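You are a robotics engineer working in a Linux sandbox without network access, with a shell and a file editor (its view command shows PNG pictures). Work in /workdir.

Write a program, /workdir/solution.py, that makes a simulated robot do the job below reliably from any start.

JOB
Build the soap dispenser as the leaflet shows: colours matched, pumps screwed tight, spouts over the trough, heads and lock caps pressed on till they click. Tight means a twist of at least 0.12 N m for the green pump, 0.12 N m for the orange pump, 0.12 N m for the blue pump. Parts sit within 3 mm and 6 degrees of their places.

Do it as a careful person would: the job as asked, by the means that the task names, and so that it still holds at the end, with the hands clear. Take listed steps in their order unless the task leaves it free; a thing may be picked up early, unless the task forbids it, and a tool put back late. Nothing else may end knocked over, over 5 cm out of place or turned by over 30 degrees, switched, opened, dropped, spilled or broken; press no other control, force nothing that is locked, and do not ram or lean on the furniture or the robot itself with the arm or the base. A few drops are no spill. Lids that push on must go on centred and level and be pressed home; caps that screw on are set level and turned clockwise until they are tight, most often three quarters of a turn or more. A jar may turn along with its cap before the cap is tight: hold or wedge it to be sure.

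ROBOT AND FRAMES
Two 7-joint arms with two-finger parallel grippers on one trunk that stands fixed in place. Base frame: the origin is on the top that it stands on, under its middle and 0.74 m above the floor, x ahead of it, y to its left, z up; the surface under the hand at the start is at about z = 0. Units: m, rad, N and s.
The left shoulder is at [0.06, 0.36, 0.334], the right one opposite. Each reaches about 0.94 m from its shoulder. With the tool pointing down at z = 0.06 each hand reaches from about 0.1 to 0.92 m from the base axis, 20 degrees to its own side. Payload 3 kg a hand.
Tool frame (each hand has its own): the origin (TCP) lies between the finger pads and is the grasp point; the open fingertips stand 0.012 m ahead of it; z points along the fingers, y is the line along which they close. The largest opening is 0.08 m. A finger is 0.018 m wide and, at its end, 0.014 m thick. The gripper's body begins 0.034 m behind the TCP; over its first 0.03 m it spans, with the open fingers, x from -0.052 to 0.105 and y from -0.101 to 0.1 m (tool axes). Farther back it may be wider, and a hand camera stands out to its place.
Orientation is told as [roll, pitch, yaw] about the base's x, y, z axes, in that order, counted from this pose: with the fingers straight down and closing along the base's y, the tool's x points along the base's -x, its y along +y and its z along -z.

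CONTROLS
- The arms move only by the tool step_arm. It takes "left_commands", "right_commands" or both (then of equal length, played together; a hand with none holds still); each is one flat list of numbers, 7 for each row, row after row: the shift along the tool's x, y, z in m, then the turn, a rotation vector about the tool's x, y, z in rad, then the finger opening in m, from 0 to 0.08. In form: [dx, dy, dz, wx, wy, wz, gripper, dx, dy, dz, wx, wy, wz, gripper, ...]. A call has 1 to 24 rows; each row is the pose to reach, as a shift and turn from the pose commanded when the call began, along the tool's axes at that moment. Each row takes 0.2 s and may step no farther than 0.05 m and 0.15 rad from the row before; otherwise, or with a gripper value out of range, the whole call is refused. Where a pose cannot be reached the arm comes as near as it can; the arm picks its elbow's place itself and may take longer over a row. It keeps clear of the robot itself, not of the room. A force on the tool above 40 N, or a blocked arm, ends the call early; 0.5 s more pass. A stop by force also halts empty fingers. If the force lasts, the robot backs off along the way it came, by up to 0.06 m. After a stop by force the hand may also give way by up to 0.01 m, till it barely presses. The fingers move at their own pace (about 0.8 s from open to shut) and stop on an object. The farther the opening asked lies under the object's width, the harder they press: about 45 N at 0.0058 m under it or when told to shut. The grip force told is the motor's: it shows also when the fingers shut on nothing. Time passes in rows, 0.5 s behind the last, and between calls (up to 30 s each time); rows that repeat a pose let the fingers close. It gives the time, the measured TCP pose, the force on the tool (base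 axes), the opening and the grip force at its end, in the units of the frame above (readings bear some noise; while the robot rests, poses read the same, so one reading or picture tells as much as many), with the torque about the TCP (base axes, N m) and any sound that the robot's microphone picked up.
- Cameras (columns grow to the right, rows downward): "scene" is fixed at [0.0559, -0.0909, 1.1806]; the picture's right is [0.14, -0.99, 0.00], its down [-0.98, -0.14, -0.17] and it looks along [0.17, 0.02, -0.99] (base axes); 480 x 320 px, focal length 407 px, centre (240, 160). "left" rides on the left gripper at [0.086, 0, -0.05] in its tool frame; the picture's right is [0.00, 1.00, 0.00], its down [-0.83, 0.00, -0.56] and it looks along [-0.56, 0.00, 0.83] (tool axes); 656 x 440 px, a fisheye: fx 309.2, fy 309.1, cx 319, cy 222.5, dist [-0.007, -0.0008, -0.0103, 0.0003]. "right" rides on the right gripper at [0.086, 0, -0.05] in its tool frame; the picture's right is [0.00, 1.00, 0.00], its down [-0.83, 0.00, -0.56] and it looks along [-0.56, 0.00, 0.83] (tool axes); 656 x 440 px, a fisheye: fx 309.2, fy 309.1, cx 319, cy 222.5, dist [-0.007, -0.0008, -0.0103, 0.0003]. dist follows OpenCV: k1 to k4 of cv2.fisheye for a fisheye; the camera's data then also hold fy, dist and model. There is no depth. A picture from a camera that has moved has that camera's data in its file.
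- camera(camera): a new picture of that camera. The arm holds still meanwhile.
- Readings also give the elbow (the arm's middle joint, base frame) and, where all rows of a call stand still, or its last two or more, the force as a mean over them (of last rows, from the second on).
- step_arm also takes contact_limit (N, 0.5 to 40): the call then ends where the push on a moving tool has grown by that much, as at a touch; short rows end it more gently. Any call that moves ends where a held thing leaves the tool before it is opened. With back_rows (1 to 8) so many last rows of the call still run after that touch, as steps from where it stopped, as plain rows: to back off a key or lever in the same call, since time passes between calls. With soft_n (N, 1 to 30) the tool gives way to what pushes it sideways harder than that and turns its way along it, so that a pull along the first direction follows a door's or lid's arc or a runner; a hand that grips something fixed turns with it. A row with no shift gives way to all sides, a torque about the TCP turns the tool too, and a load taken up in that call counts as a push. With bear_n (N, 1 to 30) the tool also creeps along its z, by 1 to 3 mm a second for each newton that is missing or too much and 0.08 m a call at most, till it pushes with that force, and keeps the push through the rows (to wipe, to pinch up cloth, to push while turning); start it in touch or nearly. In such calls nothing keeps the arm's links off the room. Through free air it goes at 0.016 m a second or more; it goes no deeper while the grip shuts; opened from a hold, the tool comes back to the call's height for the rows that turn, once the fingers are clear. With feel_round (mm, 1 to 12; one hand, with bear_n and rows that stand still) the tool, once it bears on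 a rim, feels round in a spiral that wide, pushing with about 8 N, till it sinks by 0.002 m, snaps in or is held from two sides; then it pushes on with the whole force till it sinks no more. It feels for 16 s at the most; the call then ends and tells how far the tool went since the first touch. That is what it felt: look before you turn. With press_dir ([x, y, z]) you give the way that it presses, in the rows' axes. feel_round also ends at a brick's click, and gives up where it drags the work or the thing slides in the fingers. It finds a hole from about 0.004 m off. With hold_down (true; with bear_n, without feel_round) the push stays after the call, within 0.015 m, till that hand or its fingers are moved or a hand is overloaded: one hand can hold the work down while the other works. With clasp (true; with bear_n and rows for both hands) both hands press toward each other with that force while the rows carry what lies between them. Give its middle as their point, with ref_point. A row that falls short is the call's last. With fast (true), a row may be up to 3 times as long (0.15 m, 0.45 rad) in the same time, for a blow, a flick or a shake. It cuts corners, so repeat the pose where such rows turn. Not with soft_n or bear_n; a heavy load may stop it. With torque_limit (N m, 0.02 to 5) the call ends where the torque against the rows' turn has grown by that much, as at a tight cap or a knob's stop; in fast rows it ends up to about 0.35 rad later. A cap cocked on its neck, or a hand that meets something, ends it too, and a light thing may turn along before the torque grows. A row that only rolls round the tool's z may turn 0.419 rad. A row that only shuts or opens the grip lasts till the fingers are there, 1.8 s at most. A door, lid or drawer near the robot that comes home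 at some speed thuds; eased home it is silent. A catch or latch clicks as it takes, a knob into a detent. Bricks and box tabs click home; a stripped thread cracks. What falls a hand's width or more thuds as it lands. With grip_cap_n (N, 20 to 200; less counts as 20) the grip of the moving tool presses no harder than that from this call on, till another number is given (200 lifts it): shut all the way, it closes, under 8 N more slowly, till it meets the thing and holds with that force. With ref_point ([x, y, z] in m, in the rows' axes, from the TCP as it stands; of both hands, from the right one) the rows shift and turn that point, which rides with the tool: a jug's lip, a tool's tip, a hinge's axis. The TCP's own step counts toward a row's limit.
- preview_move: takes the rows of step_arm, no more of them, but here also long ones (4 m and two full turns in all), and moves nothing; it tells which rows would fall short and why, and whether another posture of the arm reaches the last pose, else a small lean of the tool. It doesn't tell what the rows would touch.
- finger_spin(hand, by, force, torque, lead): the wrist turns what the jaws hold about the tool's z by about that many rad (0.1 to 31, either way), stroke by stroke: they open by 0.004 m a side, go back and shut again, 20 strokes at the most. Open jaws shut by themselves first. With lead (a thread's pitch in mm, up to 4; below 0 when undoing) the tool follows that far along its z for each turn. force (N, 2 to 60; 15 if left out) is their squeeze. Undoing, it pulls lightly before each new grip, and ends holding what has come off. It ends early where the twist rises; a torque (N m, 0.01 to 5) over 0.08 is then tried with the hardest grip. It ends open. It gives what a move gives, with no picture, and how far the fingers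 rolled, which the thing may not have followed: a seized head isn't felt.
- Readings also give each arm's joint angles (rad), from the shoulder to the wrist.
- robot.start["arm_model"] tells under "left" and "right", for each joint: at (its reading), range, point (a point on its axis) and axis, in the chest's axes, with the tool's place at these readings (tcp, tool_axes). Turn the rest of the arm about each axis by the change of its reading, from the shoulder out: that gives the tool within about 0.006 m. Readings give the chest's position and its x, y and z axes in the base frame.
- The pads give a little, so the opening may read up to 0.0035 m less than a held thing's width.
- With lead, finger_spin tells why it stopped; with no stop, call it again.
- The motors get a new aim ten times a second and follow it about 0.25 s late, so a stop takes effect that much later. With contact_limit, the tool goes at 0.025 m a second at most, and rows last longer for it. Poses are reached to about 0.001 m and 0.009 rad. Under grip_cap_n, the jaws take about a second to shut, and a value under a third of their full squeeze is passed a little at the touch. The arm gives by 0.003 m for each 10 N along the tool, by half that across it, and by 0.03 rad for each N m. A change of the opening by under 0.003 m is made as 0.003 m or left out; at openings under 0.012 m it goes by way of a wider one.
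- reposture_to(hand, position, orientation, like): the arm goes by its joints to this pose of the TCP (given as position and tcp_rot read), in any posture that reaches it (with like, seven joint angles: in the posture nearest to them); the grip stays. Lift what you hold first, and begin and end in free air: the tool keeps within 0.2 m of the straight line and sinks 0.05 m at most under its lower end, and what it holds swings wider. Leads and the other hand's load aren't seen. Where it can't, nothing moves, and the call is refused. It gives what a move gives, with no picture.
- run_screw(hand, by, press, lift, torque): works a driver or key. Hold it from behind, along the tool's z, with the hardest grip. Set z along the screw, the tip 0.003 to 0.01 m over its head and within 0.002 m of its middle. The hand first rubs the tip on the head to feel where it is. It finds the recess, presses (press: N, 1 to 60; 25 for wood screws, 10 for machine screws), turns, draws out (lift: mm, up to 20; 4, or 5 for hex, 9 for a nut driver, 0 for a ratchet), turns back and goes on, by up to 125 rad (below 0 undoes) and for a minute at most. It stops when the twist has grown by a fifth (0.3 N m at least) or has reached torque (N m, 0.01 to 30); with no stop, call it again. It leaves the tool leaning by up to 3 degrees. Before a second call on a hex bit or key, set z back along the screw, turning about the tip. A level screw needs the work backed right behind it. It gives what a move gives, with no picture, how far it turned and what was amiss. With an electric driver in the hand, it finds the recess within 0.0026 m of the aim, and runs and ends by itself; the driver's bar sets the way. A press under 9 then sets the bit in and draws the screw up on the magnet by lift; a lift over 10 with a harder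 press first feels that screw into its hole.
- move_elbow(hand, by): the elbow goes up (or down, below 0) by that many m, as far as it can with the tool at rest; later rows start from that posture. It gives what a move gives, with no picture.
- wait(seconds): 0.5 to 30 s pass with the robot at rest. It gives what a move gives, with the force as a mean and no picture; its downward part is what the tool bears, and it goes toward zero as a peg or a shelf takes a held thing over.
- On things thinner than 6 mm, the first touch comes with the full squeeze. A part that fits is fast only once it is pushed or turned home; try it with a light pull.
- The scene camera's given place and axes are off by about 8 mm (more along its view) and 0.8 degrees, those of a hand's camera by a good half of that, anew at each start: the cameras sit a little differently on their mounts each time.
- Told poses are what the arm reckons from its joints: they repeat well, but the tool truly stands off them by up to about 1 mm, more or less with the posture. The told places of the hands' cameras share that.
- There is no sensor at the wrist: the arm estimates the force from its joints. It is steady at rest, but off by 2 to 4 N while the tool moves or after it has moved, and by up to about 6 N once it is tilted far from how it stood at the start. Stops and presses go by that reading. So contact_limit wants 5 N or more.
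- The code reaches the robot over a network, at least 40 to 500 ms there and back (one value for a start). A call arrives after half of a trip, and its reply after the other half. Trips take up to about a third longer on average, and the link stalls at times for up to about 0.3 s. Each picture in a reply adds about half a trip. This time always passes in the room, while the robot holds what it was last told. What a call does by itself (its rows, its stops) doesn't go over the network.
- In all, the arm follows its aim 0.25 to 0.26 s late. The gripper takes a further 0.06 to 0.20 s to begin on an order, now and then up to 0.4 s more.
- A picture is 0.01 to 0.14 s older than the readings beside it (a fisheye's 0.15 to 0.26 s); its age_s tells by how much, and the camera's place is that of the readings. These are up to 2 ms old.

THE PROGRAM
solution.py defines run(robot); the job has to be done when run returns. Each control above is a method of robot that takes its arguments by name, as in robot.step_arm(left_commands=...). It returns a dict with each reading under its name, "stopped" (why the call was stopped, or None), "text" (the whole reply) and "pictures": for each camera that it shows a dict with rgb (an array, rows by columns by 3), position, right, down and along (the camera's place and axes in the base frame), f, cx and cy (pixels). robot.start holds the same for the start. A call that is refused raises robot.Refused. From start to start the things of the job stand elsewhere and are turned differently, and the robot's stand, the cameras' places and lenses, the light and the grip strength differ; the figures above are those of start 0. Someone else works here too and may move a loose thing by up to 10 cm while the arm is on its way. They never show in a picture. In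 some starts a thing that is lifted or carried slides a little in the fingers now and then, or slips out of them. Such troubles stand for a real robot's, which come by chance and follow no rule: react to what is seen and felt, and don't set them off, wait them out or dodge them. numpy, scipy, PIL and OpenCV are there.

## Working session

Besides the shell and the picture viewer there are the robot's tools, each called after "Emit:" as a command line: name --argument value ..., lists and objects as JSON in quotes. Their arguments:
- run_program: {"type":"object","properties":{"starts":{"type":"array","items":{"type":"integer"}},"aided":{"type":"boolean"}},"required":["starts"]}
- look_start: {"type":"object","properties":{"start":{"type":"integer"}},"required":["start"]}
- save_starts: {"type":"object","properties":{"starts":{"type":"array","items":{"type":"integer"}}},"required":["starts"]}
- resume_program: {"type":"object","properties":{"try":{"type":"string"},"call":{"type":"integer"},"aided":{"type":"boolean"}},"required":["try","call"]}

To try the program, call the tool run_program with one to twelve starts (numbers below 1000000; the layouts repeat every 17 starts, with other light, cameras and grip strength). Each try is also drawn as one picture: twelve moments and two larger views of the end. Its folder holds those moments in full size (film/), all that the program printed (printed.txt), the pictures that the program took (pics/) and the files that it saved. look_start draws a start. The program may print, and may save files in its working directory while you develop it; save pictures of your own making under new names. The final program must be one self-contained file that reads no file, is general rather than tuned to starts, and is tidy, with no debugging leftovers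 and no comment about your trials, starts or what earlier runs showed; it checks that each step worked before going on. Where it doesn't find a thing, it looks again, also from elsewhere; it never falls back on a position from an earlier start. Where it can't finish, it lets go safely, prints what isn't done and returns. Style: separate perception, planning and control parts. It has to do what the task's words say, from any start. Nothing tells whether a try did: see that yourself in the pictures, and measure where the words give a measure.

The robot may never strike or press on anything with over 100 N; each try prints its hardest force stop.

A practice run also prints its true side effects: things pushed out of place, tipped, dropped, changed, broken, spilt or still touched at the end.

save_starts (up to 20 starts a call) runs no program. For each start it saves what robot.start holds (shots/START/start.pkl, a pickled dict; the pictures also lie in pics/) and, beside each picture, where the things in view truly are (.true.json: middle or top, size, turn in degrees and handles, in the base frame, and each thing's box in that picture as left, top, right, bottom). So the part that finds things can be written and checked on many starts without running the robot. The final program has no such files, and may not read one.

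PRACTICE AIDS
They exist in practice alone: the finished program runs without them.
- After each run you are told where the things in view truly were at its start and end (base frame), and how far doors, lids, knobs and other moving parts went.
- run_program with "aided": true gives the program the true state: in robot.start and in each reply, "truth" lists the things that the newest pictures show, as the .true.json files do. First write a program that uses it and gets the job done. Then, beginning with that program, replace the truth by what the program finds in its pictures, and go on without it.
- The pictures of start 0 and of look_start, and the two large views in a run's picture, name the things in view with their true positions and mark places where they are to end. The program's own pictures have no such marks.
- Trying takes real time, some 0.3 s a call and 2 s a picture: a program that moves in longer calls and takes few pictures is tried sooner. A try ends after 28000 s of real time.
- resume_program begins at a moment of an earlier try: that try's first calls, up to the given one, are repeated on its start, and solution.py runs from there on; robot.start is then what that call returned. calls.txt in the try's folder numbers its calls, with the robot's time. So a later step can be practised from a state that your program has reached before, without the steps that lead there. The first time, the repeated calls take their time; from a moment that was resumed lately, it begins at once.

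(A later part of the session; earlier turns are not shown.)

```bash
cd /workdir && cat src/g_plan.py; cat dev/hook.py
```

```text
# ======================================================================================
# Planning: free space, postures, paths and transfers
# ======================================================================================

# Balls that cover the arm: link, centre in the link's frame, radius (mm).
BALLS = np.array([
    (0, 0, 0, 25, 88), (0, 0, 0, 70, 88), (0, 0, 0, 140, 74), (1, 0, 0, -130, 65), (1, 0, -30, -60, 65),
    (1, 0, -70, 0, 64), (1, 0, 0, 0, 64), (2, 0, 0, 70, 64), (2, 0, -60, 35, 62), (2, 0, -120, 0, 62),
    (2, 0, -180, 0, 62), (3, 0, 0, -90, 60), (3, 40, 25, -45, 58), (3, 83, 55, 0, 58), (4, 0, 0, 0, 58),
    (4, 0, 0, 55, 58), (4, -40, 45, 25, 58), (4, -83, 95, 0, 60), (5, 0, 0, -230, 60), (5, 0, 40, -180, 50),
    (5, 0, 75, -130, 38), (5, 0, 85, -75, 40), (5, 0, 80, 0, 54), (5, 0, 30, 0, 54), (6, 0, 0, 0, 54),
    (6, 45, 0, 0, 50), (6, 88, 35, 0, 50), (6, 88, -12, 0, 50), (7, 0, 0, 70, 48)])
BALL_LINKS, BALL_CENTRES, BALL_RADII = BALLS[:, 0], MM * BALLS[:, 1:4], MM * BALLS[:, 4]
TRUNK_BALLS, MOVING_BALLS, WRIST_BALLS, ARM_BALLS = slice(0, 10), slice(5, None), slice(20, None), slice(0, 21)

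# The plates of the arms, and the foot and the pole of the scene camera.
ROBOT_FITTINGS = Boxes.spanning(
    [((-0.095, 0.08), (side * 0.265, side * 0.455), (0, 0.025)) for side in (-1, 1)]
    + [((-0.045, 0.045), (-0.045, 0.045), (0, 0.06)), ((-0.06, 0.035), (-0.035, 0.035), (0, 0.092)),
       ((-0.1, 0.076), (-0.028, 0.028), (0.09, 0.111)), ((-0.2, 0.022), (-0.028, 0.028), (0.1, 0.3)),
       ((-0.25, 0), (-0.035, 0.035), (0.3, 1.2))])
ROBOT_FEET = Boxes.joined([ROBOT_FITTINGS, Boxes.spanning([((-0.03, 0.13), (side * 0.285, side * 0.435), (0, 0.1)) for side in (-1, 1)])])

FINGER_GAP = 0.0008     # least room at work: for the fingers,
PALM_GAP = 0.0025       # for the rest of the hand,
LINK_GAP = 0.02         # and for the arm
SELF_GAP = 0.011        # between the parts of one arm
OTHER_GAP = 0.03        # between the two arms
TRAVEL_GAP = 0.025      # room wanted round the hand and its load on the way
JOINT_SLACK = 0.05
PARK = np.array([0, -0.55, 0, -1.75, 0, 1.2, math.pi / 4])
PEER = np.array([0, -0.4, 0, -1.9, 0, 0.95, math.pi / 4])
DOWNWARD = 0.6          # pitch of the tool at which its camera looks straight down


def ball_centres(frames):
    links = frames[..., BALL_LINKS, :3, :]
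    return (links[..., :3] @ BALL_CENTRES[:, :, None])[..., 0] + links[..., 3]


def ball_gap(centres, radii, other_centres, other_radii):
    apart = np.linalg.norm(centres[..., :, None, :] - other_centres[..., None, :, :], axis=-1)
    return (apart - radii[:, None] - other_radii).min((-1, -2))


def arm_balls(postures):
    """Centres and radii of the balls that cover both arms."""
    return np.vstack([np.c_[ball_centres(ARMS[hand].frames(postures[hand])), BALL_RADII] for hand in HANDS])


def walls(ahead, left):
    return Boxes.spanning([((ahead, 2), (-2, 2), (0, 2)), ((-2, 2), (left, 2), (0, 2))])


def blanket(height, beyond=-2):
    """A layer that stands for whatever may be on the table."""
    return Boxes.spanning([((beyond, 2), (-2, 2), (-1, height))])


class Space:
    """The free space of one arm among the given things, above the given height and beside the other arm."""

    def __init__(self, world, hand, things, above=0.0, other_posture=PARK):
        self.arm = ARMS[hand]
        self.posture = world.postures[hand]
        frames = ARMS[OTHER[hand]].frames(other_posture)
        self.other_centres = ball_centres(frames)
        room = [blanket(above), ROBOT_FITTINGS, world.room, hand_boxes(WIDEST).at(frames[-1]).grown(0.01)]
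        self.obstacles = Boxes.joined(room + [thing.hull for thing in things])

    def gap(self, boxes, tools, enough=TRAVEL_GAP):
        """Room round boxes that ride with the tool, at each of the tool's poses."""
        return boxes.at(np.asarray(tools)).gaps_to(self.obstacles, enough).min(-1)

    def lets_work(self, tools, opening):
        return self.gap(PALM, tools, 0.01).min() > PALM_GAP and self.gap(fingers(opening), tools, 0.003).min() > FINGER_GAP

    def arm_gap(self, frames, boxes):
        """Room to spare round the links, and between the parts of the robot."""
        centres = ball_centres(frames)
        moving, radii = centres[..., MOVING_BALLS, :], BALL_RADII[MOVING_BALLS]
        low, high = self.obstacles.bounds()
        cloud, margin = moving.reshape(-1, len(radii), 3), radii[:, None] + LINK_GAP + 0.03
        within = (low[:, None] < cloud.max(0) + margin) & (high[:, None] > cloud.min(0) - margin)
        near = self.obstacles[within.all(2).any(1)]
        to_room = (near.gaps_to_points(moving).min(-1, initial=1) - radii).min(-1) - LINK_GAP
        hand = boxes.at(frames[..., -1, :, :])
        to_hand = (hand.gaps_to_points(centres[..., ARM_BALLS, :]).min(-1) - BALL_RADII[ARM_BALLS]).min(-1) - SELF_GAP
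        to_trunk = ball_gap(centres[..., WRIST_BALLS, :], BALL_RADII[WRIST_BALLS], centres[..., TRUNK_BALLS, :], BALL_RADII[TRUNK_BALLS])
        other_radii = BALL_RADII + np.where(BALL_LINKS > 0, OTHER_GAP, SELF_GAP)
        to_other = np.minimum((hand.gaps_to_points(self.other_centres).min(-1) - other_radii).min(-1),
                              ball_gap(moving, radii, self.other_centres, other_radii))
        return np.minimum.reduce([to_room, to_hand, to_trunk - SELF_GAP, to_other])

    def strain(self, postures):
        """How awkward the postures are: near a joint's limit, stretched out or twisted."""
        slack = np.maximum(self.arm.slack(postures), 0.01)
        stretch = np.maximum(postures[..., 3] + 1.5, 0)
        return 0.04 / slack + 1.2 * stretch ** 2 + 0.08 * postures[..., 2] ** 2 + 0.08 * postures[..., 4] ** 2

    def course(self, tools, boxes=PALM, postures=None):
        """The easiest way for the arm to carry the tool through the poses: its cost and its posture at each."""
        tools = densely(tools)
        postures = self.arm.postures(tools[0]) if postures is None else postures
        postures = postures[self.arm.slack(postures) > JOINT_SLACK]
        postures = postures[np.argsort(self.strain(postures))]
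        tracks = postures[::max(1, len(postures) // 40), None]
        for tool in tools[1:]:
            if len(tracks):
                postures, reached = self.arm.follow(tracks[:, -1], tool)
                good = reached & (self.arm.slack(postures) > JOINT_SLACK) & (postures[:, 3] < -0.55)
                good &= np.abs(postures - tracks[:, -1]).max(1) < 0.5
                tracks = np.concatenate([tracks, postures[:, None]], 1)[good]
        costs = self.strain(tracks).max(1) + 0.05 * np.abs(tracks[:, -1] - self.posture).max(1)
        best = None
        for first in range(0, len(tracks), 8):
            some = np.argsort(costs)[first:first + 8]
            if best and costs[some[0]] > best[0]:
                break
            gaps = self.arm_gap(self.arm.frames(tracks[some]), boxes).min(1)
            for index, gap in zip(some, gaps):
                cost = costs[index] + 15 * max(0, 0.03 - gap)
                if gap > 0 and (not best or cost < best[0]):
                    best = cost, tracks[index]
        return best

    def detours(self, goal):
        """Random postures through which a path may lead: beside the straight way, and with the tool near its ends."""
        ends = np.array([self.posture, goal])
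        vias = ends[0] + RANDOM.uniform(-0.3, 1.3, (250, 1)).clip(0, 1) * (ends[1] - ends[0])
        vias += RANDOM.uniform(0, 1, (250, 1)) * (PARK - vias) * (0.3, 1, 0.5, 1, 0.5, 1, 0.1)
        vias += RANDOM.uniform(0, 0.4, (250, 1)) * RANDOM.normal(size=(250, 7))
        joint_steps = np.linalg.pinv(self.arm.jacobian(self.arm.frames(ends)), 0.03)[..., :3]
        near_ends = ends[:, None] + RANDOM.normal((0, 0, 0.05), 0.08, (2, 40, 3)) @ joint_steps.swapaxes(1, 2)
        vias = np.vstack([vias, *near_ends])
        return vias[self.arm.slack(vias) > 0.08]

    def path(self, goal, boxes):
        """Postures that lead by straight joint moves from the present one to the goal, or None."""
        ends = self.arm.frames(np.array([self.posture, goal]))
        end_gaps = self.gap(boxes, ends[:, -1])
        end_gaps -= 0.3 * np.abs(end_gaps) + 0.001
        link_gap = min(0, self.arm_gap(ends, boxes).min() - 0.002)

        def free(postures):
            frames = self.arm.frames(postures)
            away = np.linalg.norm(frames[:, None, -1, :3, 3] - ends[:, -1, :3, 3], axis=2)
            wanted = np.minimum((end_gaps + 0.1 * away).min(1), TRAVEL_GAP - 0.001)
            return (self.gap(boxes, frames[:, -1]) > wanted) & (self.arm_gap(frames, boxes) > link_gap)

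        @functools.cache
        def linked(i, j):
            count = 2 + int(np.abs(nodes[i] - nodes[j]).sum() / 0.04)
            postures = np.linspace(nodes[i], nodes[j], count)
            return free(postures[count // 8::max(1, count // 4)]).all() and free(postures).all()

        nodes = np.array([self.posture, goal])
        if linked(0, 1):
            return [goal]
        vias = self.detours(goal)
        nodes = np.vstack([nodes, vias[free(vias)]])
        lengths = np.linalg.norm(nodes[:, None] - nodes, axis=2) + 0.3
        for _ in range(700):
            total, before = csgraph.dijkstra(lengths, indices=0, return_predecessors=True)
            if np.isinf(total[1]):
                break
            route = [1]
            while route[0]:
                route.insert(0, before[route[0]])
            blocked = next((step for step in zip(route, route[1:]) if not linked(*sorted(step))), None)
            if blocked is None:
                return list(nodes[route[1:]])
            lengths[blocked] = lengths[blocked[::-1]] = 0
        return None


def densely(tools, step=0.02, turn=0.2):
    """The poses with more between them, on straight lines."""
    dense = [tools[0]]
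    for a, b in zip(tools, tools[1:]):
        count = math.ceil(max(distance(a, b) / step, angle_between(a, b) / turn, 0.01))
        dense += between(a, b, np.arange(1, count + 1) / count)
    return dense


def hand_boxes(opening, part=None, held=None):
    """Boxes round the hand and round the part that it holds, in the tool's frame."""
    return Boxes.joined([PALM, fingers(opening)] + ([part.kind.shape.hull.at(held)] if part else []))


@dataclass
class Visit:
    """How the hand comes to a part's place: the tool's poses from there outward, and the posture at the last."""
    place: np.ndarray
    tools: list
    posture: np.ndarray
    cost: float
    short: float = 0.0      # the part is let go that far over its place


@dataclass
class Transfer:
    """One carry of a part, to its seat or to a free spot of the table."""
    part: Thing
    hand: str
    grip: Grip
    take: Visit
    leave: Visit = None
    seats: bool = False

    @property
    def cost(self):
        return self.grip.cost + self.take.cost + (self.leave.cost if self.leave else 0)


def ways_out(tool, rise, boxes):
    """Ways from a working pose into free air, with their costs: straight up, on along the fingers, over the clutter."""
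    clear = raised(tool, rise + 0.006)
    back = -tool[:3, 2]
    steps = ((0.04, 0), (0, 0.04), (0.07, 0), (0.1, 0), (0.14, 0), (0.02, 0))
    for index, (along, up) in enumerate(steps):
        bend = shifted(clear, along * back + (0, 0, up))
        lacking = max(0, CLUTTER + TRAVEL_GAP - boxes.at(bend).bounds()[0][:, 2].min())
        for rest in sorted({lacking, lacking + 0.04, lacking / 2, 0}):
            yield 0.02 * index + 4 * abs(rest - lacking), [tool, clear, bend, raised(bend, rest)]


def visit(space, part, places, held, opening, rise):
    """The best visit to one of the places, for a part that lies at held in the tool's frame."""
    loaded = hand_boxes(opening, part, held)
    outer = Boxes.joined([loaded, fingers(WIDEST)])
    load = part.kind.shape.hull.at(held)
    working = np.array(places) @ inverse(held)
    palm_gaps, finger_gaps = space.gap(PALM, working, 0.015), space.gap(fingers(opening), working, 0.003)
    crowding = 25 * (0.015 - palm_gaps) + 100 * (0.003 - finger_gaps)
    fitting = np.flatnonzero((palm_gaps > PALM_GAP) & (finger_gaps > FINGER_GAP))
    reached = [(crowding[index] + course[0], index) for index in fitting for course in [space.course([working[index]], loaded)] if course]
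    best = None
    for least, index in sorted(reached)[:6]:
        if best and least + 0.15 > best.cost:
            break
        costs, ways = zip(*ways_out(working[index], rise, outer))
        rooms = space.gap(outer, [way[-1] for way in ways])
        costs = costs + 40 * (TRAVEL_GAP - rooms) + crowding[index]
        for cost, room, tools in sorted(zip(costs, rooms, ways), key=lambda option: option[0]):
            if best and cost > best.cost:
                break
            if room > 0.008 and space.lets_work(densely(tools, 0.01), opening):
                course = space.gap(load, densely(tools[1:], 0.01)[1:], 0.003).min() > 0.001 and space.course(tools, loaded)
                if course:
                    if not best or cost + course[0] < best.cost:
                        best = Visit(places[index], tools, course[1][-1], cost + course[0])
                    break
    return best


def spaces_among(world, things):
    return {hand: Space(world, hand, things) for hand in HANDS}


def takes(spaces, part, start, grips):
    """The ways to take the part at start, the plainest grips first."""
    for grip in sorted(grips, key=lambda grip: grip.cost):
        held = inverse(grip.tool)
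        if PALM.gaps_to(part.kind.shape.hull.at(held), 0.01).min() > PALM_GAP:
            places = [place @ grip.tool @ planar(y=grip.drag) @ held for place in alike(part, start)]
            for hand, space in spaces.items():
                take = (hand, grip) not in part.failed and visit(space, part, places, held, grip.open, part.kind.lift)
                if take:
                    yield Transfer(part, hand, grip, take)


def varied(grip, turn):
    spare = min(abs(grip.drag) + 0.003, (WIDEST - grip.width - 0.008) / 2)
    yaw, rise, shift, tilt, drag = RANDOM.uniform(-1, 1, 5) * (0.13, 0.002, 0.004, 0.11, 0.005)
    tool = turn @ planar(yaw=yaw) @ raised(grip.tool, rise) @ pose((shift, 0, 0), (0, tilt, 0))
    return Grip(tool, grip.width, max(grip.cost, ROUGH), np.clip(grip.drag + drag, -spare, spare))


def odd_grips(world, part):
    """For a part that is hemmed in: the roomiest of many grips that lie between the usual ones."""
    spaces = spaces_among(world, world.besides(part)).values()
    feet = arm_balls({hand: PARK for hand in HANDS})[np.tile(BALL_LINKS == 0, 2)]
    space, fitting, rated = next(iter(spaces)), [], []
    for grip in part.kind.grips:
        odd = [varied(grip, turn) for turn in part.kind.symmetries * (240 // part.kind.turns)]
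        tools = np.array([part.pose @ grip.tool @ planar(y=grip.drag) for grip in odd])
        rooms = np.minimum.reduce([(PALM.at(tools).gaps_to_points(feet[:, :3]).min(-1) - feet[:, 3]).min(-1) - SELF_GAP,
< truncated lines 289-310 >
...f grip.rough else leaving(space, part, world.goal(part), grip, held, part.kind.entry)


def seating(world, part, start, things):
    """The cheapest way to carry the part from start to its seat in one grip, or None."""
    spaces, best = spaces_among(world, things), None
    for way in takes(spaces, part, start, [grip for grip in part.kind.grips if not grip.rough]):
        if best and way.grip.cost + 0.2 > best.cost:
            break
        way.leave, way.seats = seat_visit(spaces[way.hand], world, part, way.grip, inverse(way.grip.tool)), True
        if way.leave and (not best or way.cost < best.cost):
            best = way
    return best


def easiest_takes(world, part, things, count, grips=None):
    ways = itertools.islice(takes(spaces_among(world, things), part, part.pose, grips or part.kind.grips), count)
    return sorted(ways, key=lambda way: way.cost)


def ease(world, part, things):
    return min([way.cost for way in easiest_takes(world, part, things, 2)], default=np.inf)


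def at_its_turn(world, part):
    """The other things as they will stand once all parts before this one are seated."""
    earlier = world.parts[:world.parts.index(part)]
    return [replace(other, pose=world.goal(other)) for other in earlier] + world.besides(part, *earlier)


def free_spots(world, part, hand):
    """Places on the table for the part, far from everything else and handy for the hand; the best first."""
    low, high = np.maximum(world.table[0] + 0.15, (0.14, -0.75)), np.minimum(world.table[1] - 0.15, (0.62, 0.75))
    yaws = np.arange(0, 2 * math.pi / part.kind.turns, math.pi / 4)
    spots = np.array([planar(x, y, 0, yaw) for x in np.arange(low[0], high[0], 0.04)
                      for y in np.arange(low[1], high[1], 0.04) for yaw in yaws])
    column = part.kind.shape.outline.grown(np.array([0, 0, 0.1]))
    others = Boxes.joined([ROBOT_FEET] + [thing.hull for thing in world.besides(part)])
    room = column.at(spots).gaps_to(others, 0.12)[:, 0]
    reach = np.linalg.norm(spots[:, :2, 3] - ARMS[hand].base[:2, 3], axis=1)
    onward = np.linalg.norm(spots[:, :2, 3] - world.stand.pose[:2, 3], axis=1)
    costs = 4 * np.maximum(np.abs(reach - 0.45) - 0.12, 0) + onward - 12 * room
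    chosen = []
    for index in np.argsort(costs):
        if room[index] > 0.03 and all(distance(spots[index], spot) + 0.1 * angle_between(spots[index], spot) > 0.07 for spot in chosen):
            chosen.append(spots[index])
            yield spots[index]
            if len(chosen) == 12:
                return


def spot_visit(space, world, part, grip, held, limit):
    """A visit to a free spot from which the part can be seated at its turn for less than the limit, or None.

    A plate that cannot be stood up in this grip is laid flat, so that another grip can.
    """
    spots = list(free_spots(world, part, space.arm.hand))
    for spot in spots:
        leave = leaving(space, part, spot, grip, held, 0)
        onward = leave and leave.cost < 2.5 and seating(world, part, spot, at_its_turn(world, part))
        if onward and onward.cost < limit:
            return leave
    for spot, yaw in itertools.product(spots if part.kind is PLATE else (), (0, math.pi)):
        leave = leaving(space, part, spot @ planar(yaw=yaw) @ FLAT, grip, held, 0)
        if leave and any(way.take.cost < 2 for way in takes(spaces_among(world, world.besides(part)), part, leave.place, RIGHTING)):
            return leave
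    return None


def relay(world, part, limit=np.inf, grips=None):
    """A way to bring the part out into the open, or None."""
    for way in easiest_takes(world, part, world.besides(part), 12, grips)[:4] if part.kind is not PUMP else ():
        way.leave = spot_visit(Space(world, way.hand, world.besides(part)), world, part, way.grip, inverse(way.grip.tool), limit)
        if way.leave:
            return way
    return None


def hemmed_in(world, part):
    """A way to bring a part out into the open that none of the usual grips can take, or None."""
    odd = odd_grips(world, part)
    return relay(world, part, grips=odd) if odd else None


def near(thing, other, reach):
    return thing.kind.shape.outline.at(thing.pose).gaps_to(other.kind.shape.outline.at(other.pose), reach)[0] < reach


def next_transfer(world, part):
    """The next carry on the way to seating the part, or None.

    A later part that the growing dispenser would shut in is fetched out first. A part that cannot go to its seat
    in one grip is set down in the open, and if it cannot be taken at all, a neighbour is.
    """
    loose = [other for other in world.parts if other is not part and other.loose]
    for other in loose:
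        if near(other, world.stand, 0.12):
            later = ease(world, other, at_its_turn(world, other))
            now = ease(world, other, world.besides(other)) if later > 2 else later
            way = hemmed_in(world, other) if np.isinf(now) else later > now + 1.5 and relay(world, other)
            if way:
                return way
    way = seating(world, part, part.pose, world.besides(part))
    if way and way.cost < way.take.cost + ROUGH:
        return way
    way = relay(world, part, way.cost - way.take.cost - 1 if way else np.inf) or way
    neighbours = sorted((other for other in loose if near(other, part, 0.1)), key=lambda other: distance(other.pose, part.pose))
    return way or next(filter(None, (relay(world, other) for other in neighbours)), None) or hemmed_in(world, part)


def placing(world, part, hand, grip, held, seats):
    """Where a part that is in the hand goes: to its seat if that is wanted and can be done, or else to a free spot."""
    space = Space(world, hand, world.things)
    leave = seats and seat_visit(space, world, part, grip, held)
    return Transfer(part, hand, grip, None, leave or spot_visit(space, world, part, grip, held, np.inf), bool(leave))


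@dataclass
class Stance:
    """How a hand works straight down on a seated part: the tool's poses from there upward, and its sweep to each side."""
    hand: str
    tools: list
    posture: np.ndarray
    sweep: float


def stance(world, part, height, opening, sweeps):
    """The easiest stance with the tool that high over the part's seat, or None."""
    best, boxes = (np.inf, None), hand_boxes(opening)
    for hand, space in spaces_among(world, world.besides(part)).items():
        for sweep, yaw in itertools.product(sweeps, np.radians(np.arange(0, 360, 30))):
            tool = world.goal(part) @ planar(z=height, yaw=yaw) @ TOOL_DOWN
            tools = [tool @ planar(yaw=sweep), tool @ planar(yaw=-sweep), tool @ planar(z=-0.06)]
            course = space.lets_work(densely(tools), opening) and space.course(tools, boxes)
            cost = course and course[0] + 2 * (sweeps[0] - sweep) - 100 * space.gap(fingers(opening), densely(tools), 0.008).min()
            if course and cost < best[0]:
                best = cost, Stance(hand, [tool, tools[-1]], course[1][-1], sweep)
    return best[1]


def sight(point, away, yaw, pitch, mount):
    """The tool's pose at which its camera looks at the point from that far."""
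    tool = planar(yaw=yaw) @ pose(turn=(0, pitch, 0)) @ TOOL_DOWN
    return shifted(tool, point - apply(tool @ mount, (0, 0, away)))


def vantages(world, hands, point, distances, count):
    """Hands and postures that show the point from as many different sides as possible, in a handy order."""
    options = []
    for hand in hands:
        space, boxes, mount = Space(world, hand.name, world.things, CLUTTER + 0.015), hand.boxes, hand.camera.mount
        for yaw, pitch in itertools.product(np.radians(np.arange(-135, 181, 45) + RANDOM.uniform(-15, 15)), (0, DOWNWARD)):
            for away in distances:
                tool = sight(point, away, yaw, pitch, mount)
                course = space.gap(boxes, [tool])[0] >= TRAVEL_GAP and space.course([tool], boxes)
                if course:
                    options.append((course[0] + 3 * away, hand.name, course[1][-1], tool @ mount))
                    break
    chosen = []
    while options and len(chosen) < count:
        novelty = [min([angle_between(eye, other[3]) + 4 * distance(eye, other[3]) for other in chosen], default=0) - cost
                   for cost, _, _, eye in options]
        chosen.append(options.pop(np.argmax(novelty)))
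    return [(hand, posture) for _, hand, posture, _ in sorted(chosen, key=lambda option: (option[1], option[2][6]))]
import pickle,time
np.set_printoptions(precision=3,suppress=True,linewidth=170)
_LOG=open('log.txt','w'); CLK=[0]
def log(*a): print(*a,file=_LOG,flush=True)
_print=print
def print(*a,**k):
    _print(*a,**k)
    if 'file' not in k: log('!!',*a)
def show(T): return '['+' '.join(f'{x:.1f}' for x in T[:3,3]*1000)+'|'+' '.join(f'{x:.1f}' for x in np.degrees(turn_of(T)))+']'
_vi=View.__init__
def _vi2(s,picture,*a): _vi(s,picture,*a); s.pic={k:picture[k] for k in('rgb','f','fy','cx','cy','dist')}; s.opening=a[1]
View.__init__=_vi2
_lk=Hand.look; NV=[0]
def _lk2(s):
    v=_lk(s); v.side=s.name; NV[0]+=1; v.n=NV[0]; w=s.world
    v.load=s.part and (w.parts.index(s.part),s.held)
    if w.stand.pose is not None: pickle.dump(dict(vdict(v),world=wdict(w)),open(f'v{v.n}.pkl','wb'))
    return v
Hand.look=_lk2
def vdict(v): return dict(pic=v.pic,tool=v.tool,mount=v.camera.mount,tint=v.camera.table_tint,balls=v.balls,hand=v.side,opening=v.opening,load=v.load,n=v.n)
def wdict(w): return dict(table=w.table,things=[(t.pose,None if t.on is None else w.fixtures.index(t.on)) for t in w.fixtures+w.parts],in_hand=[k for k,p in enumerate(w.parts) if p.in_hand])
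_loc=locate; NL=[0]; QUIET=[0]
def locate(w,views):
    QUIET[0]=1; before=wdict(w); d=_loc(w,views); NL[0]+=1; QUIET[0]=0
    pickle.dump(dict(views=[vdict(v) for v in views],before=before,after=wdict(w)),open(f'locate{NL[0]}.pkl','wb'))
    moved=[f'{t}{show(t.pose)}' for t,(P,_) in zip(w.fixtures+w.parts,before['things']) if P is not None and t.pose is not None and distance(P,t.pose)>0.006]
    log('locate',NL[0],len(views),'doubt',[str(t) for t in d],'moved',moved); return d
_cal=calibrate
def calibrate(t,g,V,sc):
    QUIET[0]=1; f,M=_cal(t,g,V,sc); QUIET[0]=0
    if f.support>0.5: log('cal',len(V),round(f.support,2),show(inverse(V[0].camera.mount)@M))
    return f,M
_fit=fit
def fit(thing,guess,views,play,*a,**k):
    f=_fit(thing,guess,views,play,*a,**k)
    if not QUIET[0] and NL[0]: log(f'     fit v{views[-1].n} {thing} {play[0]*1000:.1f}',show(inverse(guess)@f.pose),f'{f.support:.2f}/{f.count}')
    return f
_rd=Hand._read
def _rd2(s,r):
    _rd(s,r); CLK[0]=r.get('clock')
    if s.stopped or s.heard or s.short: log(f'     t={CLK[0]} z={s.pose[2,3]*1000:.1f} F={s.force} Tz={s.torque[2]:.2f} w={s.width}',s.heard,(s.stopped or '')[:150],'SHORT '+s.text[:200] if s.short else '')
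Hand._read=_rd2
def _trace(cls,name,before,after=None):
    f=getattr(cls,name)
    def g(s,*a,**k):
        if before: log(before(s,*a,**k))
        r=f(s,*a,**k)
        if after: log(after(s,r,*a,**k))
        return r
    setattr(cls,name,g)
_trace(Builder,'take',lambda s,w:f"== t={CLK[0]} cpu={time.process_time():.0f} take {w.part} {w.hand} grip#{w.part.kind.grips.index(w.grip) if w.grip in w.part.kind.grips else -1} {w.grip.cost:.1f}+{w.take.cost:.1f}+{w.leave.cost:.1f} {'' if w.seats else 'RELAY '+show(w.leave.place)}",lambda s,r,w:f'   took {r} w={s.crew.hands[w.hand].width}')
_trace(Builder,'seat',lambda s,h,p:f'   touch {show(inverse(p)@h.part.pose)}',lambda s,r,h,p:f'   seated {show(inverse(p)@h.part.pose)} fast={h.part.fast}')
_trace(Builder,'screw',lambda s,p:f'== t={CLK[0]} screw {p}',lambda s,r,p:f'   screwed t={CLK[0]}')
_trace(Builder,'tap_home',lambda s,p:f'== t={CLK[0]} tap {p}')
_trace(Hand,'steer',None,lambda s,r,t,P:f'   miss {((apply(s.pose,P)-apply(t,P))[:,:2]*1000).round(1).tolist()}')

# ---- truth logging (aided tries only)
KN={'dispenser stand':STAND,'square bottle':BOTTLE,'name plate':PLATE,'lock bar':BAR,'drip trough':TROUGH,'pump':PUMP,'pump head':HEAD,'lock cap':CAP}
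MID={STAND:(0,0,.0535),BOTTLE:(0,0,.051),PLATE:(0,0,.016),BAR:(0,0,.003),TROUGH:(0,0,.0085),PUMP:(0,0,-.0146),HEAD:(0,-.0205,.01),CAP:(0,0,.0097)}
TRUTH=[None]; SEEN={}
def truth_of(th):
    best=None
    for t in TRUTH[0] or []:
        n=t['name']; col=n.split()[0] if n.split()[0] in COLOURS else ''
        if KN.get(n[len(col):].strip()) is th.kind and col==th.colour:
            e=np.array(t['centre'])-apply(th.pose,MID[th.kind])
            if best is None or np.linalg.norm(e)<np.linalg.norm(best[0]): best=(e,t)
    return best
def tline(th):
    b=truth_of(th)
    if not b: return ''
    e,t=b; return f" T{(e@th.pose[:3,:3]*1000).round(1).tolist()} yaw{np.degrees(wrap(np.radians(t['yaw'])-yaw_of(th.pose),2*math.pi/th.kind.turns)) if th.kind.turns!=ROUND else 0:.1f} tilt{t['tilt']}/{np.degrees(tilt_of(th.pose)):.0f}"
class Spy:
    def __init__(s,r): s._r=r
    def __getattr__(s,k): return getattr(s._r,k)
    def camera(s,**k):
        r=s._r.camera(**k); TRUTH[0]=r.get('truth')
        for t in TRUTH[0] or []:
            old=SEEN.get(t['name']); c=np.array(t['centre']); SEEN[t['name']]=(c,t['yaw'],t['tilt'])
            held=any(p.in_hand and t['name'].startswith(p.colour) and KN.get(t['name'][len(p.colour):].strip()) is p.kind for p in W[0].parts)
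            if held: SEEN[t['name']]=None
            elif old and t['name']!='lock cap' and (np.linalg.norm(c-old[0])>0.0035 or abs(t['tilt']-old[2])>4): log(f"   ** v{NV[0]+1} {t['name']} {old[0]} -> {c} yaw {old[1]}->{t['yaw']} tilt {t['tilt']}")
        return r
W=[None]
_bi=Builder.__init__
def _bi2(s,robot): _bi(s,Spy(robot)); W[0]=s.world
Builder.__init__=_bi2
_fih=fit_in_hand
def fit_in_hand(world,part,held,view):
    f=_fih(world,part,held,view); log(f'   hand v{view.n} before{tline(replace(part,pose=view.tool@held))} after{tline(replace(part,pose=view.tool@f.pose))} d={show(inverse(held)@f.pose)}'); return f
_vd=vdict
def vdict(v): return dict(_vd(v),truth=TRUTH[0])
_cf=confirm
def confirm(world,thing,views,shift):
    r=_cf(world,thing,views,shift)
    if shift<=1 and thing.kind in MID: log(f'       {thing} {r}{tline(thing)}')
    return r
_pl=Hand.play
def _pl2(s,tools,**o):
    t0=s.torque[2]; r=_pl(s,tools,**o)
    if 'feel_round' in o: log('     feel:',s.text[:400].replace('\n',' '))
    if len(tools)==3 and tools[0] is tools[1]: log(f'     test Tz {t0:.2f} -> {s.torque[2]:.2f} lag {angle_between(s.pose,tools[0]):.3f} z={s.pose[2,3]*1000:.1f}')
    if 'torque_limit' in o: log(f'     stroke {r} Tz {t0:.2f} -> {s.torque[2]:.2f} Fz {s.force[2]} z={s.pose[2,3]*1000:.1f} w={s.width}')
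    return r
Hand.play=_pl2
def _rp(s,**k):
    try: return s._r.reposture_to(**k)
    except s._r.Refused as e:
        log('   REFUSED',k['hand'],'from',W[0].postures[k['hand']].round(3).tolist(),'to',ARMS[k['hand']].from_readings(np.array(k['like'])).round(3).tolist(),'other',W[0].postures[OTHER[k['hand']]].round(2).tolist(),e); raise
Spy.reposture_to=_rp
```

```bash
cd /workdir && sed -n 280,318p src/g_plan.py; cat lib.py; cat t21.py; cat lg.sh
```

```text
def odd_grips(world, part):
    """For a part that is hemmed in: the roomiest of many grips that lie between the usual ones."""
    spaces = spaces_among(world, world.besides(part)).values()
    feet = arm_balls({hand: PARK for hand in HANDS})[np.tile(BALL_LINKS == 0, 2)]
    space, fitting, rated = next(iter(spaces)), [], []
    for grip in part.kind.grips:
        odd = [varied(grip, turn) for turn in part.kind.symmetries * (240 // part.kind.turns)]
        tools = np.array([part.pose @ grip.tool @ planar(y=grip.drag) for grip in odd])
        rooms = np.minimum.reduce([(PALM.at(tools).gaps_to_points(feet[:, :3]).min(-1) - feet[:, 3]).min(-1) - SELF_GAP,
                                   space.gap(PALM, tools) - PALM_GAP, 4 * (space.gap(fingers(grip.open), tools) - FINGER_GAP)])
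        fitting += [(rooms[index], odd[index], tools[index]) for index in np.flatnonzero(rooms > 0)[:40]]
    for index, space in itertools.product(RANDOM.permutation(len(fitting))[:400], spaces):
        room, grip, tool = fitting[index]
        postures = space.arm.postures(tool, 40)
        postures = postures[space.arm.slack(postures) > JOINT_SLACK]
        if len(postures):
            rated.append((min(room, space.arm_gap(space.arm.frames(postures), PALM).max()), grip))
    return [grip for room, grip in sorted(rated, key=lambda option: -option[0])[:30] if room > 0]


def leaving(space, part, place, grip, held, rise):
    """The best visit that leaves the part at the place, or a little over it where the fingers need the room."""
    for short in sorted({0, part.kind.fall}):
        leave = visit(space, part, alike(part, raised(place, short)), held, grip.open, max(rise - short, 0.004))
        if leave:
            return replace(leave, place=raised(leave.place, -short), short=short)
    return None


def seat_visit(space, world, part, grip, held):
    return None if grip.rough else leaving(space, part, world.goal(part), grip, held, part.kind.entry)


def seating(world, part, start, things):
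    """The cheapest way to carry the part from start to its seat in one grip, or None."""
    spaces, best = spaces_among(world, things), None
    for way in takes(spaces, part, start, [grip for grip in part.kind.grips if not grip.rough]):
        if best and way.grip.cost + 0.2 > best.cost:
            break
import glob,pickle,time,sys,warnings
import numpy as np
for _f in sorted(glob.glob('/workdir/src/*.py')): exec(compile(open(_f).read(),_f,'exec'))
DEBUG=False
np.set_printoptions(precision=4,suppress=True,linewidth=170)
BASEBALLS=np.array([(0.06,y,z,0.08) for y in(-.36,.36) for z in(0.05,0.14,0.22,0.3)])
def told(p):
    T=np.eye(4); T[:3,:3]=Rotation.from_matrix(np.c_[p['right'],p['down'],p['along']]).as_matrix(); T[:3,3]=p['position']; return T
def oldview(run,n,mount=None,opening=0.08):
    d=pickle.load(open(f'{run}/{n}.pkl','rb')); p=d['pic']; tool=np.eye(4); tool[:3,3],tool[:3,:3]=d['pose']
    M=np.eye(4); M[:3,:3]=np.c_[(0,1,0),(-0.8267,0,-0.5627),(-0.5627,0,0.8267)]; M[:3,:3]=Rotation.from_matrix(M[:3,:3]).as_matrix(); M[:3,3]=(0.086,0,-0.05)
    v=View(p,told(p)@inverse(M),opening,Camera(M,None) if mount is None else mount,BASEBALLS); v.rgb=p['rgb']
    if v.camera.table_tint is None: v.camera.table_tint=mode_tint(v)
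    v.x=0; v.name=n; v.truth=d.get('truth'); return v
def show(T): return f'{(T[:3,3]*1000).round(2)} yaw {np.degrees(yaw_of(T)):.2f} tilt {np.degrees(tilt_of(T)):.2f}'
def overlay(items,size=(480,360),cols=4,name='pics/a.png',pad=12,whole=False):
    """items: (view,[(kind,pose)...],scenery,label)"""
    ims=[]
    for v,things,scen,label in items:
        uvs=[v.project(EdgeScan(k,P,v,scen,2).points) for k,P in things]; uv=np.vstack(uvs+[np.zeros((0,2))])
        if not len(uv) or whole: lo,hi=np.array([0,0.]),np.array([656,440.])
        else: lo,hi=uv.min(0)-pad,uv.max(0)+pad
        sc=min(size[0]/(hi-lo)[0],size[1]/(hi-lo)[1]); c=(lo+hi)/2
        M=np.array([[-sc,0,size[0]/2+sc*c[0]],[0,-sc,size[1]/2+sc*c[1]]])
        im=cv2.warpAffine(v.rgb,M,size,flags=cv2.INTER_CUBIC); im=(255*(im/255.)**0.7).astype(np.uint8)
        for u,col in zip(uvs,itertools.cycle([(255,0,60),(255,255,0),(0,255,255)])):
            for q in u@M[:,:2].T+M[:,2]: cv2.circle(im,(int(q[0]*16),int(q[1]*16)),12,col,-1,cv2.LINE_AA,4)
        cv2.putText(im,label,(3,14),0,0.5,(255,255,0)); ims.append(im)
    cols=min(cols,len(ims))
    while len(ims)%cols: ims.append(ims[0]*0)
    cv2.imwrite(name,np.vstack([np.hstack(ims[i:i+cols]) for i in range(0,len(ims),cols)])[...,::-1])

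def mode_tint(v):
    t=v.raw_tint[20:-20:3,100:-100:3].reshape(-1,2); c=np.median(t,0)
    for r in(0.1,0.06,0.04,0.03,0.03): c=t[np.linalg.norm(t-c,axis=1)<r].mean(0)
    return c

def views_of(f,told=False):
    cams={}; V=[]
    for d in pickle.load(open(f,'rb')):
        cam=cams.setdefault(d['hand'],Camera(d['told'] if told else d['mount'],d['tint']))
        v=View(d['pic'],d['tool'],0.08,cam,d['balls']); v.rgb=d['pic']['rgb']; v.side=d['hand']; V.append(v)
    return V

def survey_views(run):
    cams={}; out={}
    for f in ('mid','cal_left','cal_right','high'):
        out[f]=[]
        for d in pickle.load(open(f'{run}/{f}.pkl','rb')):
            cam=cams.setdefault(d['hand'],Camera(d['mount'],d['tint']))
            if f.startswith('cal'): cam.mount=d['mount']
            v=View(d['pic'],d['tool'],0.08,cam,d['balls']); v.rgb=d['pic']['rgb']; v.side=d['hand']; out[f].append(v)
    return out
def srun(i): return sorted(glob.glob(f'runs/02[0-2]_start{i}/mid.pkl'))[-1][:-8]
def set_world(w,d):
    w.table=d['table']; w.room=walls(*w.table[1]); w.postures={h:PARK for h in HANDS}
    for t,(P,on) in zip(w.fixtures+w.parts,d['things']): t.pose=P; t.on=None if on is None else w.fixtures[on]
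    return w
def mkviews(L):
    cams={}; V=[]
    for d in L:
        v=View(d['pic'],d['tool'],d.get('opening',0.08),cams.setdefault(d['hand'],Camera(d['mount'],d['tint'])),d['balls']); v.rgb=d['pic']['rgb']; v.side=d['hand']; V.append(v)
    return V
def wdict(w): return dict(table=w.table,things=[(t.pose,None if t.on is None else w.fixtures.index(t.on)) for t in w.fixtures+w.parts])
Ls=pickle.load(open('/workdir/layouts.pkl','rb'))
def err(i,t):
    o=[]
    if t.pose is None: return (999,0)
    for k,c,P in Ls[i%17]:
        if k==t.kind.name and c==t.colour:
            D=inverse(P)@t.pose; o.append((np.linalg.norm(D[:3,3])*1000,0 if t.kind.turns==ROUND else np.degrees(wrap(yaw_of(D),2*math.pi/t.kind.turns))))
    return min(o) if o else (-1,0)
def errs(i,w): return ' '.join(f'{t}!{e[0]:.0f}/{e[1]:.0f}' for t in w.fixtures+w.parts for e in[err(i,t)] if e[0]>2.5 or abs(e[1])>2.5)
def found(i): return set_world(World(),pickle.load(open(f'/workdir/found{i}.pkl','rb')))
BGR={'green':(60,160,60),'orange':(0,130,255),'blue':(220,100,30),'wood':(120,170,200),'grey':(110,110,110)}
def topmap(w,label='',extra=(),sc=480,x=(-0.1,0.85),y=(-0.7,0.85)):
    im=np.full((int((x[1]-x[0])*sc),int((y[1]-y[0])*sc),3),255,np.uint8)
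    def px(P): return np.c_[(y[1]-P[:,1])*sc,(x[1]-P[:,0])*sc]
    def draw(B,col,fill=True):
        for c in B.corners():
            h=cv2.convexHull((px(c)*16).astype(np.int32))
            cv2.fillConvexPoly(im,h,col,cv2.LINE_AA,4) if fill else cv2.polylines(im,[h],True,col,1,cv2.LINE_AA,4)
    draw(w.room,(220,220,220)); draw(ROBOT_FITTINGS,(200,200,200))
    for s in(-1,1): cv2.circle(im,tuple(px(np.array([[0.06,0.36*s]]))[0].astype(int)),int(0.07*sc),(150,150,150),1)
    for t in w.things: draw(t.hull,BGR[t.tint] if t.kind not in(BAR,TROUGH,CAP) else (200,0,200),t.kind is not LEAFLET and t.kind is not STAND)
    for B,col in extra: draw(B,col,False)
    cv2.putText(im,label,(3,16),0,0.6,(0,0,0)); return im
def sheet(ims,cols=2,name='pics/a.png'):
    ims=list(ims)
    while len(ims)%cols: ims.append(ims[0]*0)
    cv2.imwrite(name,np.vstack([np.hstack(ims[i:i+cols]) for i in range(0,len(ims),cols)]))
def orthoview(v,c,half,z,px=500):
    g=np.linspace(half,-half,px); P=np.stack([c[0]+g[:,None]+0*g,c[1]+g[None,:]+0*g[:,None],z+0*g[:,None]+0*g],-1)
    im=cv2.remap(v.rgb,v.project(P).astype(np.float32),None,cv2.INTER_CUBIC); im=(255*(im/255.)**0.8).astype(np.uint8)[...,::-1].copy()
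    for a in np.arange(-1,1,0.05):
        for ax in (0,1):
            k=int(round((c[ax]+half-a)/(2*half)*(px-1)))
            if 0<=k<px:
                s=im[k] if ax==0 else im[:,k]; s[::6]=(0,255,255)
                cv2.putText(im,f'{a*1000:.0f}',(0,k) if ax==0 else (k,10),0,0.35,(0,255,255))
    return im
def wire(v,B,im,col=(0,255,255),sc=1):
    for c in B.corners():
        for i in range(8):
            for b in (1,2,4):
                if not i&b:
                    P=np.linspace(c[i],c[i|b],40); ok=apply(inverse(v.pose),P)[:,2]>0.01; u=v.project(P)[ok]*sc
                    if len(u)>1: cv2.polylines(im,[(u*16).astype(np.int32)],False,col,1,cv2.LINE_AA,4)
    return im
def bright(v,sc=1): return cv2.resize((255*(v.rgb/255.)**0.7).astype(np.uint8)[...,::-1],None,fx=sc,fy=sc,interpolation=cv2.INTER_CUBIC)

def lv(run,n):
    """a logged view and the world at that time"""
    d=pickle.load(open(f'{run}/v{n}.pkl','rb')); w=set_world(World(),d['world'])
    for k in d['world'].get('in_hand',[]): w.parts[k].in_hand=True
    load=d['load'] and w.parts[d['load'][0]].kind.shape.hull.at(d['load'][1])
    v=View(d['pic'],d['tool'],d['opening'],Camera(d['mount'],d['tint']),d['balls'],load); v.rgb=d['pic']['rgb']; v.side=d['hand']; v.load=d['load']; v.n=n
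    return v,w
def crop(v,point,half=60,size=400,label='',draw=()):
    c=v.project(np.array([point]))[0]; sc=size/(2*half)
    M=np.array([[-sc,0,size/2+sc*c[0]],[0,-sc,size/2+sc*c[1]]])
    im=cv2.warpAffine(v.rgb,M,(size,size),flags=cv2.INTER_CUBIC); im=(255*(im/255.)**0.7).astype(np.uint8)[...,::-1].copy()
    for pts,col in draw:
        for q in v.project(pts)@M[:,:2].T+M[:,2]: cv2.circle(im,(int(q[0]*16),int(q[1]*16)),12,col,-1,cv2.LINE_AA,4)
    cv2.putText(im,label,(3,14),0,0.5,(0,255,255)); return im
from lib import *
for i in map(int,sys.argv[1:]):
    w=found(i); out=[]; t=time.time()
    if i in (6,13):
        for c,P in zip(w.of_kind(CAP),[P for k,c,P in Ls[i] if k=='lock cap']): c.pose=P
    for p in w.parts:
        for k in range(4):
            T=next_transfer(w,p)
            nm=lambda p:p.kind.name.split()[-1][:4]
            if not T: out.append(nm(p)+':NONE'); break
            out.append((nm(p) if T.seats else 'RELAY-'+nm(T.part))+f":{T.hand[0]}{T.grip.cost:.1f}+{T.take.cost:.1f}+{T.leave.cost:.1f}"*bool(T.cost>2.5 or not T.seats))
            T.part.pose=T.leave.place; T.part.on=None
            if T.seats: break
        p.pose=w.goal(p); p.on=w.stand
    print(i,' '.join(out),round(time.time()-t),flush=True)
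#!/bin/sh
# lg.sh run from-pattern count
grep -v '^     fit\|^   miss' runs/$1/log.txt | sed 's/stopped in row [0-9]* (\(left\|right\) hand): the force on the tool changed.*/TOUCH/; s/; the commanded pose.*//; s/left_\|right_//g' | grep -m${5:-1} -B${3:-0} -A${4:-20} -- "$2" | cut -c1-${W:-200}
```

```bash
cd /workdir && cat runs/029*/log.txt runs/03[0-2]*/log.txt | grep 'feel:' | sed 's/[0-9.-]\+/N/g' | cut -c1-330 | sort | uniq -c | sort -rn | head; echo; cat runs/029*/log.txt runs/03[0-2]*/log.txt | grep '^     t=' | sed 's/.*w=[0-9.]* //; s/[0-9.-]\+/N/g' | cut -c1-170 | sort | uniq -c | sort -rn | head -24; echo; grep -h -B2 -A1 'test Tz' runs/029_start3[6-8]/log.txt | grep -v '^     t=' | head -50
```

```text
      7      feel: clock: N left_position: [N, N, N] left_tcp_rot: [N, N, N] left_contact_force: [N, N, N] left_mean force: [N, N, N] left_torque: [N, N, N] left_gripper_width: N left_gripper_force: N left_joint angles: [N, N, N, N, N, N, N] left_elbow: [N, N, N] right_position: [N, N, N] right
      5      feel: clock: N left_position: [N, N, N] left_tcp_rot: [N, N, N] left_contact_force: [N, N, N] left_mean force: [N, N, N] left_torque: [N, N, N] left_gripper_width: N left_gripper_force: N left_joint angles: [N, N, N, N, N, N, N] left_elbow: [N, N, N] right_position: [N, N, N] right_
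      4      feel: clock: N left_position: [N, N, N] left_tcp_rot: [N, N, N] left_contact_force: [N, N, N] left_mean force: [N, N, N] left_torque: [N, N, N] left_gripper_width: N left_gripper_force: N left_joint angles: [N, N, N, N, N, N, N] left_elbow: [N, N, N] right_position: [N, N, N] righ
      4      feel: clock: N left_position: [N, N, N] left_tcp_rot: [N, N, N] left_contact_force: [N, N, N] left_mean force: [N, N, N] left_torque: [N, N, N] left_gripper_width: N left_gripper_force: N left_joint angles: [N, N, N, N, N, N, N] left_elbow: [N, N, N] right_position: [N, N, N] rig
      3      feel: clock: N left_position: [N, N, N] left_tcp_rot: [N, N, N] left_contact_force: [N, N, N] left_mean force: [N, N, N] left_torque: [N, N, N] left_gripper_width: N left_gripper_force: N left_joint angles: [N, N, N, N, N, N, N] left_elbow: [N, N, N] right_position: [N, N, N
      2      feel: clock: N left_position: [N, N, N] left_tcp_rot: [N, N, N] left_contact_force: [N, N, N] left_mean force: [N, N, N] left_torque: [N, N, N] left_gripper_width: N left_gripper_force: N left_joint angles: [N, N, N, N, N, N, N] left_elbow: [N, N, N] right_position: [N, N, N] right_tcp_
      2      feel: clock: N left_position: [N, N, N] left_tcp_rot: [N, N, N] left_contact_force: [N, N, N] left_mean force: [N, N, N] left_torque: [N, N, N] left_gripper_width: N left_gripper_force: N left_joint angles: [N, N, N, N, N, N, N] left_elbow: [N, N, N] right_position: [N, N, N] right_t
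      2      feel: clock: N left_position: [N, N, N] left_tcp_rot: [N, N, N] left_contact_force: [N, N, N] left_mean force: [N, N, N] left_torque: [N, N, N] left_gripper_width: N left_gripper_force: N left_joint angles: [N, N, N, N, N, N, N] left_elbow: [N, N, N] right_position: [N, N, N] ri
      2      feel: clock: N left_position: [N, N, N] left_tcp_rot: [N, N, N] left_contact_force: [N, N, N] left_mean force: [N, N, N] left_torque: [N, N, N] left_gripper_width: N left_gripper_force: N left_joint angles: [N, N, N, N, N, N, N] left_elbow: [N, N, N] right_position: [N, N, N]
      1      feel: clock: N left_position: [N, N, N] left_tcp_rot: [N, N, N] left_contact_force: [N, N, N] left_mean force: [N, N, N] left_torque: [N, N, N] left_gripper_width: N left_gripper_force: N left_joint angles: [N, N, N, N, N, N, N] left_elbow: [N, N, N] right_position: [N, N, N] right_tcp_rot: 

     82  stopped in row N (right hand): the force on the tool changed by as much as was asked; the commanded pose now lies on the row's line, as far along as t 
     65  stopped in row N (left hand): the force on the tool changed by as much as was asked; the commanded pose now lies on the row's line, as far along as th 
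     63  stopped in row N (left hand): the torque grew by the amount asked; the commanded pose is now the measured one 
     18  stopped in row N (right hand): the torque grew by the amount asked; the commanded pose is now the measured one 
     18  stopped in row N (left hand): it sank and bears again, or is held from two sides; the commanded pose is now the measured one 
     16  stopped in row N (right hand): it sank and bears again, or is held from two sides; the commanded pose is now the measured one 
     13 snap  
      8  stopped in row N (right hand): the force on the tool changed by as much as was asked; the commanded pose now lies on the row's line, as far along as  
      6 thud stopped (left hand): the held thing left the tool; the commanded pose is now the measured one 
      4 thud  
      3 thud stopped (right hand): the held thing left the tool; the commanded pose is now the measured one 
      1 thud, thud  
      1 snap stopped in row N (left hand): the force on the tool changed by as much as was asked; the commanded pose now lies on the row's line, as far along as th 
      1 snap stopped in row N (left hand): it sank and bears again, or is held from two sides; the commanded pose is now the measured one 
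      1  stopped in row N (right hand): the held thing left the tool; the commanded pose is now the measured one 
      1  stopped in row N (right hand): the force on the tool passed its limit at N N (the readings are from after the stop); the commanded pose is now the me 
      1  stopped in row N (left hand): the force on the tool passed its limit at N N (the readings are from after the stop); the commanded pose is now the mea 
      1  stopped in row N (left hand): the force on the tool changed by as much as was asked; the commanded pose now lies on the row's line, as far along as t 
      1  stopped (left hand): the held thing left the tool; the commanded pose is now the measured one 
      1   SHORT clock: N

     stroke False Tz -0.01 -> -0.02 Fz -0.1 z=118.8 w=0.0301
     test Tz -0.02 -> 0.17 lag 0.004 z=118.8
     stroke False Tz 0.10 -> -0.23 Fz -0.3 z=119.7 w=0.0304
     test Tz -0.23 -> 0.22 lag 0.014 z=119.7
     stroke False Tz 0.13 -> 0.04 Fz 0.9 z=119.6 w=0.0304
     test Tz 0.04 -> 0.17 lag 0.004 z=119.6
     stroke False Tz -0.06 -> -0.11 Fz 1.7 z=120.6 w=0.0304
     test Tz -0.11 -> 0.08 lag 0.004 z=120.6
     stroke False Tz 0.05 -> -0.06 Fz 0.0 z=120.0 w=0.0304
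     test Tz -0.06 -> 0.15 lag 0.008 z=120.0
     stroke False Tz 0.10 -> -0.15 Fz -0.6 z=119.7 w=0.0304
     test Tz -0.15 -> 0.20 lag 0.015 z=119.7
     stroke False Tz 0.10 -> 0.06 Fz -0.3 z=119.6 w=0.0307
     test Tz 0.06 -> 0.02 lag 0.007 z=119.6
     stroke False Tz -0.01 -> -0.08 Fz -0.3 z=119.5 w=0.0304
     test Tz -0.08 -> 0.07 lag 0.011 z=119.5
     stroke False Tz -0.10 -> 0.13 Fz 1.0 z=120.4 w=0.0304
     test Tz 0.13 -> 0.11 lag 0.007 z=120.4
     stroke False Tz -0.06 -> -0.10 Fz -0.6 z=120.5 w=0.0303
     test Tz -0.10 -> 0.16 lag 0.011 z=120.5
     stroke False Tz -0.03 -> -0.11 Fz -0.1 z=120.1 w=0.0306
     test Tz -0.11 -> 0.18 lag 0.011 z=120.1
     stroke False Tz -0.11 -> -0.07 Fz 1.6 z=119.8 w=0.0304
     test Tz -0.07 -> 0.25 lag 0.007 z=119.8
   screwed t=1023.4
--
     stroke False Tz -0.11 -> -0.07 Fz 0.1 z=118.6 w=0.0301
     test Tz -0.07 -> 0.02 lag 0.005 z=118.6
     stroke False Tz -0.11 -> 0.00 Fz 1.8 z=119.5 w=0.0307
     test Tz 0.00 -> -0.01 lag 0.003 z=119.5
     stroke True Tz -0.06 -> -0.03 Fz 3.5 z=119.0 w=0.0307
--
     stroke False Tz -0.03 -> 0.18 Fz 1.2 z=118.9 w=0.0301
     test Tz 0.18 -> -0.07 lag 0.001 z=119.0
     stroke True Tz 0.01 -> 0.02 Fz 3.4 z=119.6 w=0.031
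--
     stroke False Tz -0.17 -> -0.09 Fz 0.5 z=119.4 w=0.0304
     test Tz -0.09 -> -0.02 lag 0.002 z=119.4
     stroke True Tz -0.03 -> -0.08 Fz 2.8 z=119.1 w=0.031
--
     stroke False Tz -0.16 -> 0.08 Fz 1.3 z=119.0 w=0.0307
     test Tz 0.08 -> -0.08 lag 0.004 z=119.0
     stroke True Tz -0.07 -> -0.11 Fz 3.9 z=118.7 w=0.0307
--
     stroke False Tz -0.13 -> -0.07 Fz 0.1 z=118.8 w=0.0303
     test Tz -0.07 -> 0.02 lag 0.007 z=118.8
     stroke True Tz 0.06 -> 0.02 Fz 1.5 z=118.6 w=0.0309
     stroke False Tz -0.12 -> 0.03 Fz 0.1 z=119.0 w=0.0307
     test Tz 0.03 -> -0.04 lag 0.004 z=119.0
     stroke True Tz -0.06 -> 0.07 Fz 4.4 z=118.7 w=0.0303
```

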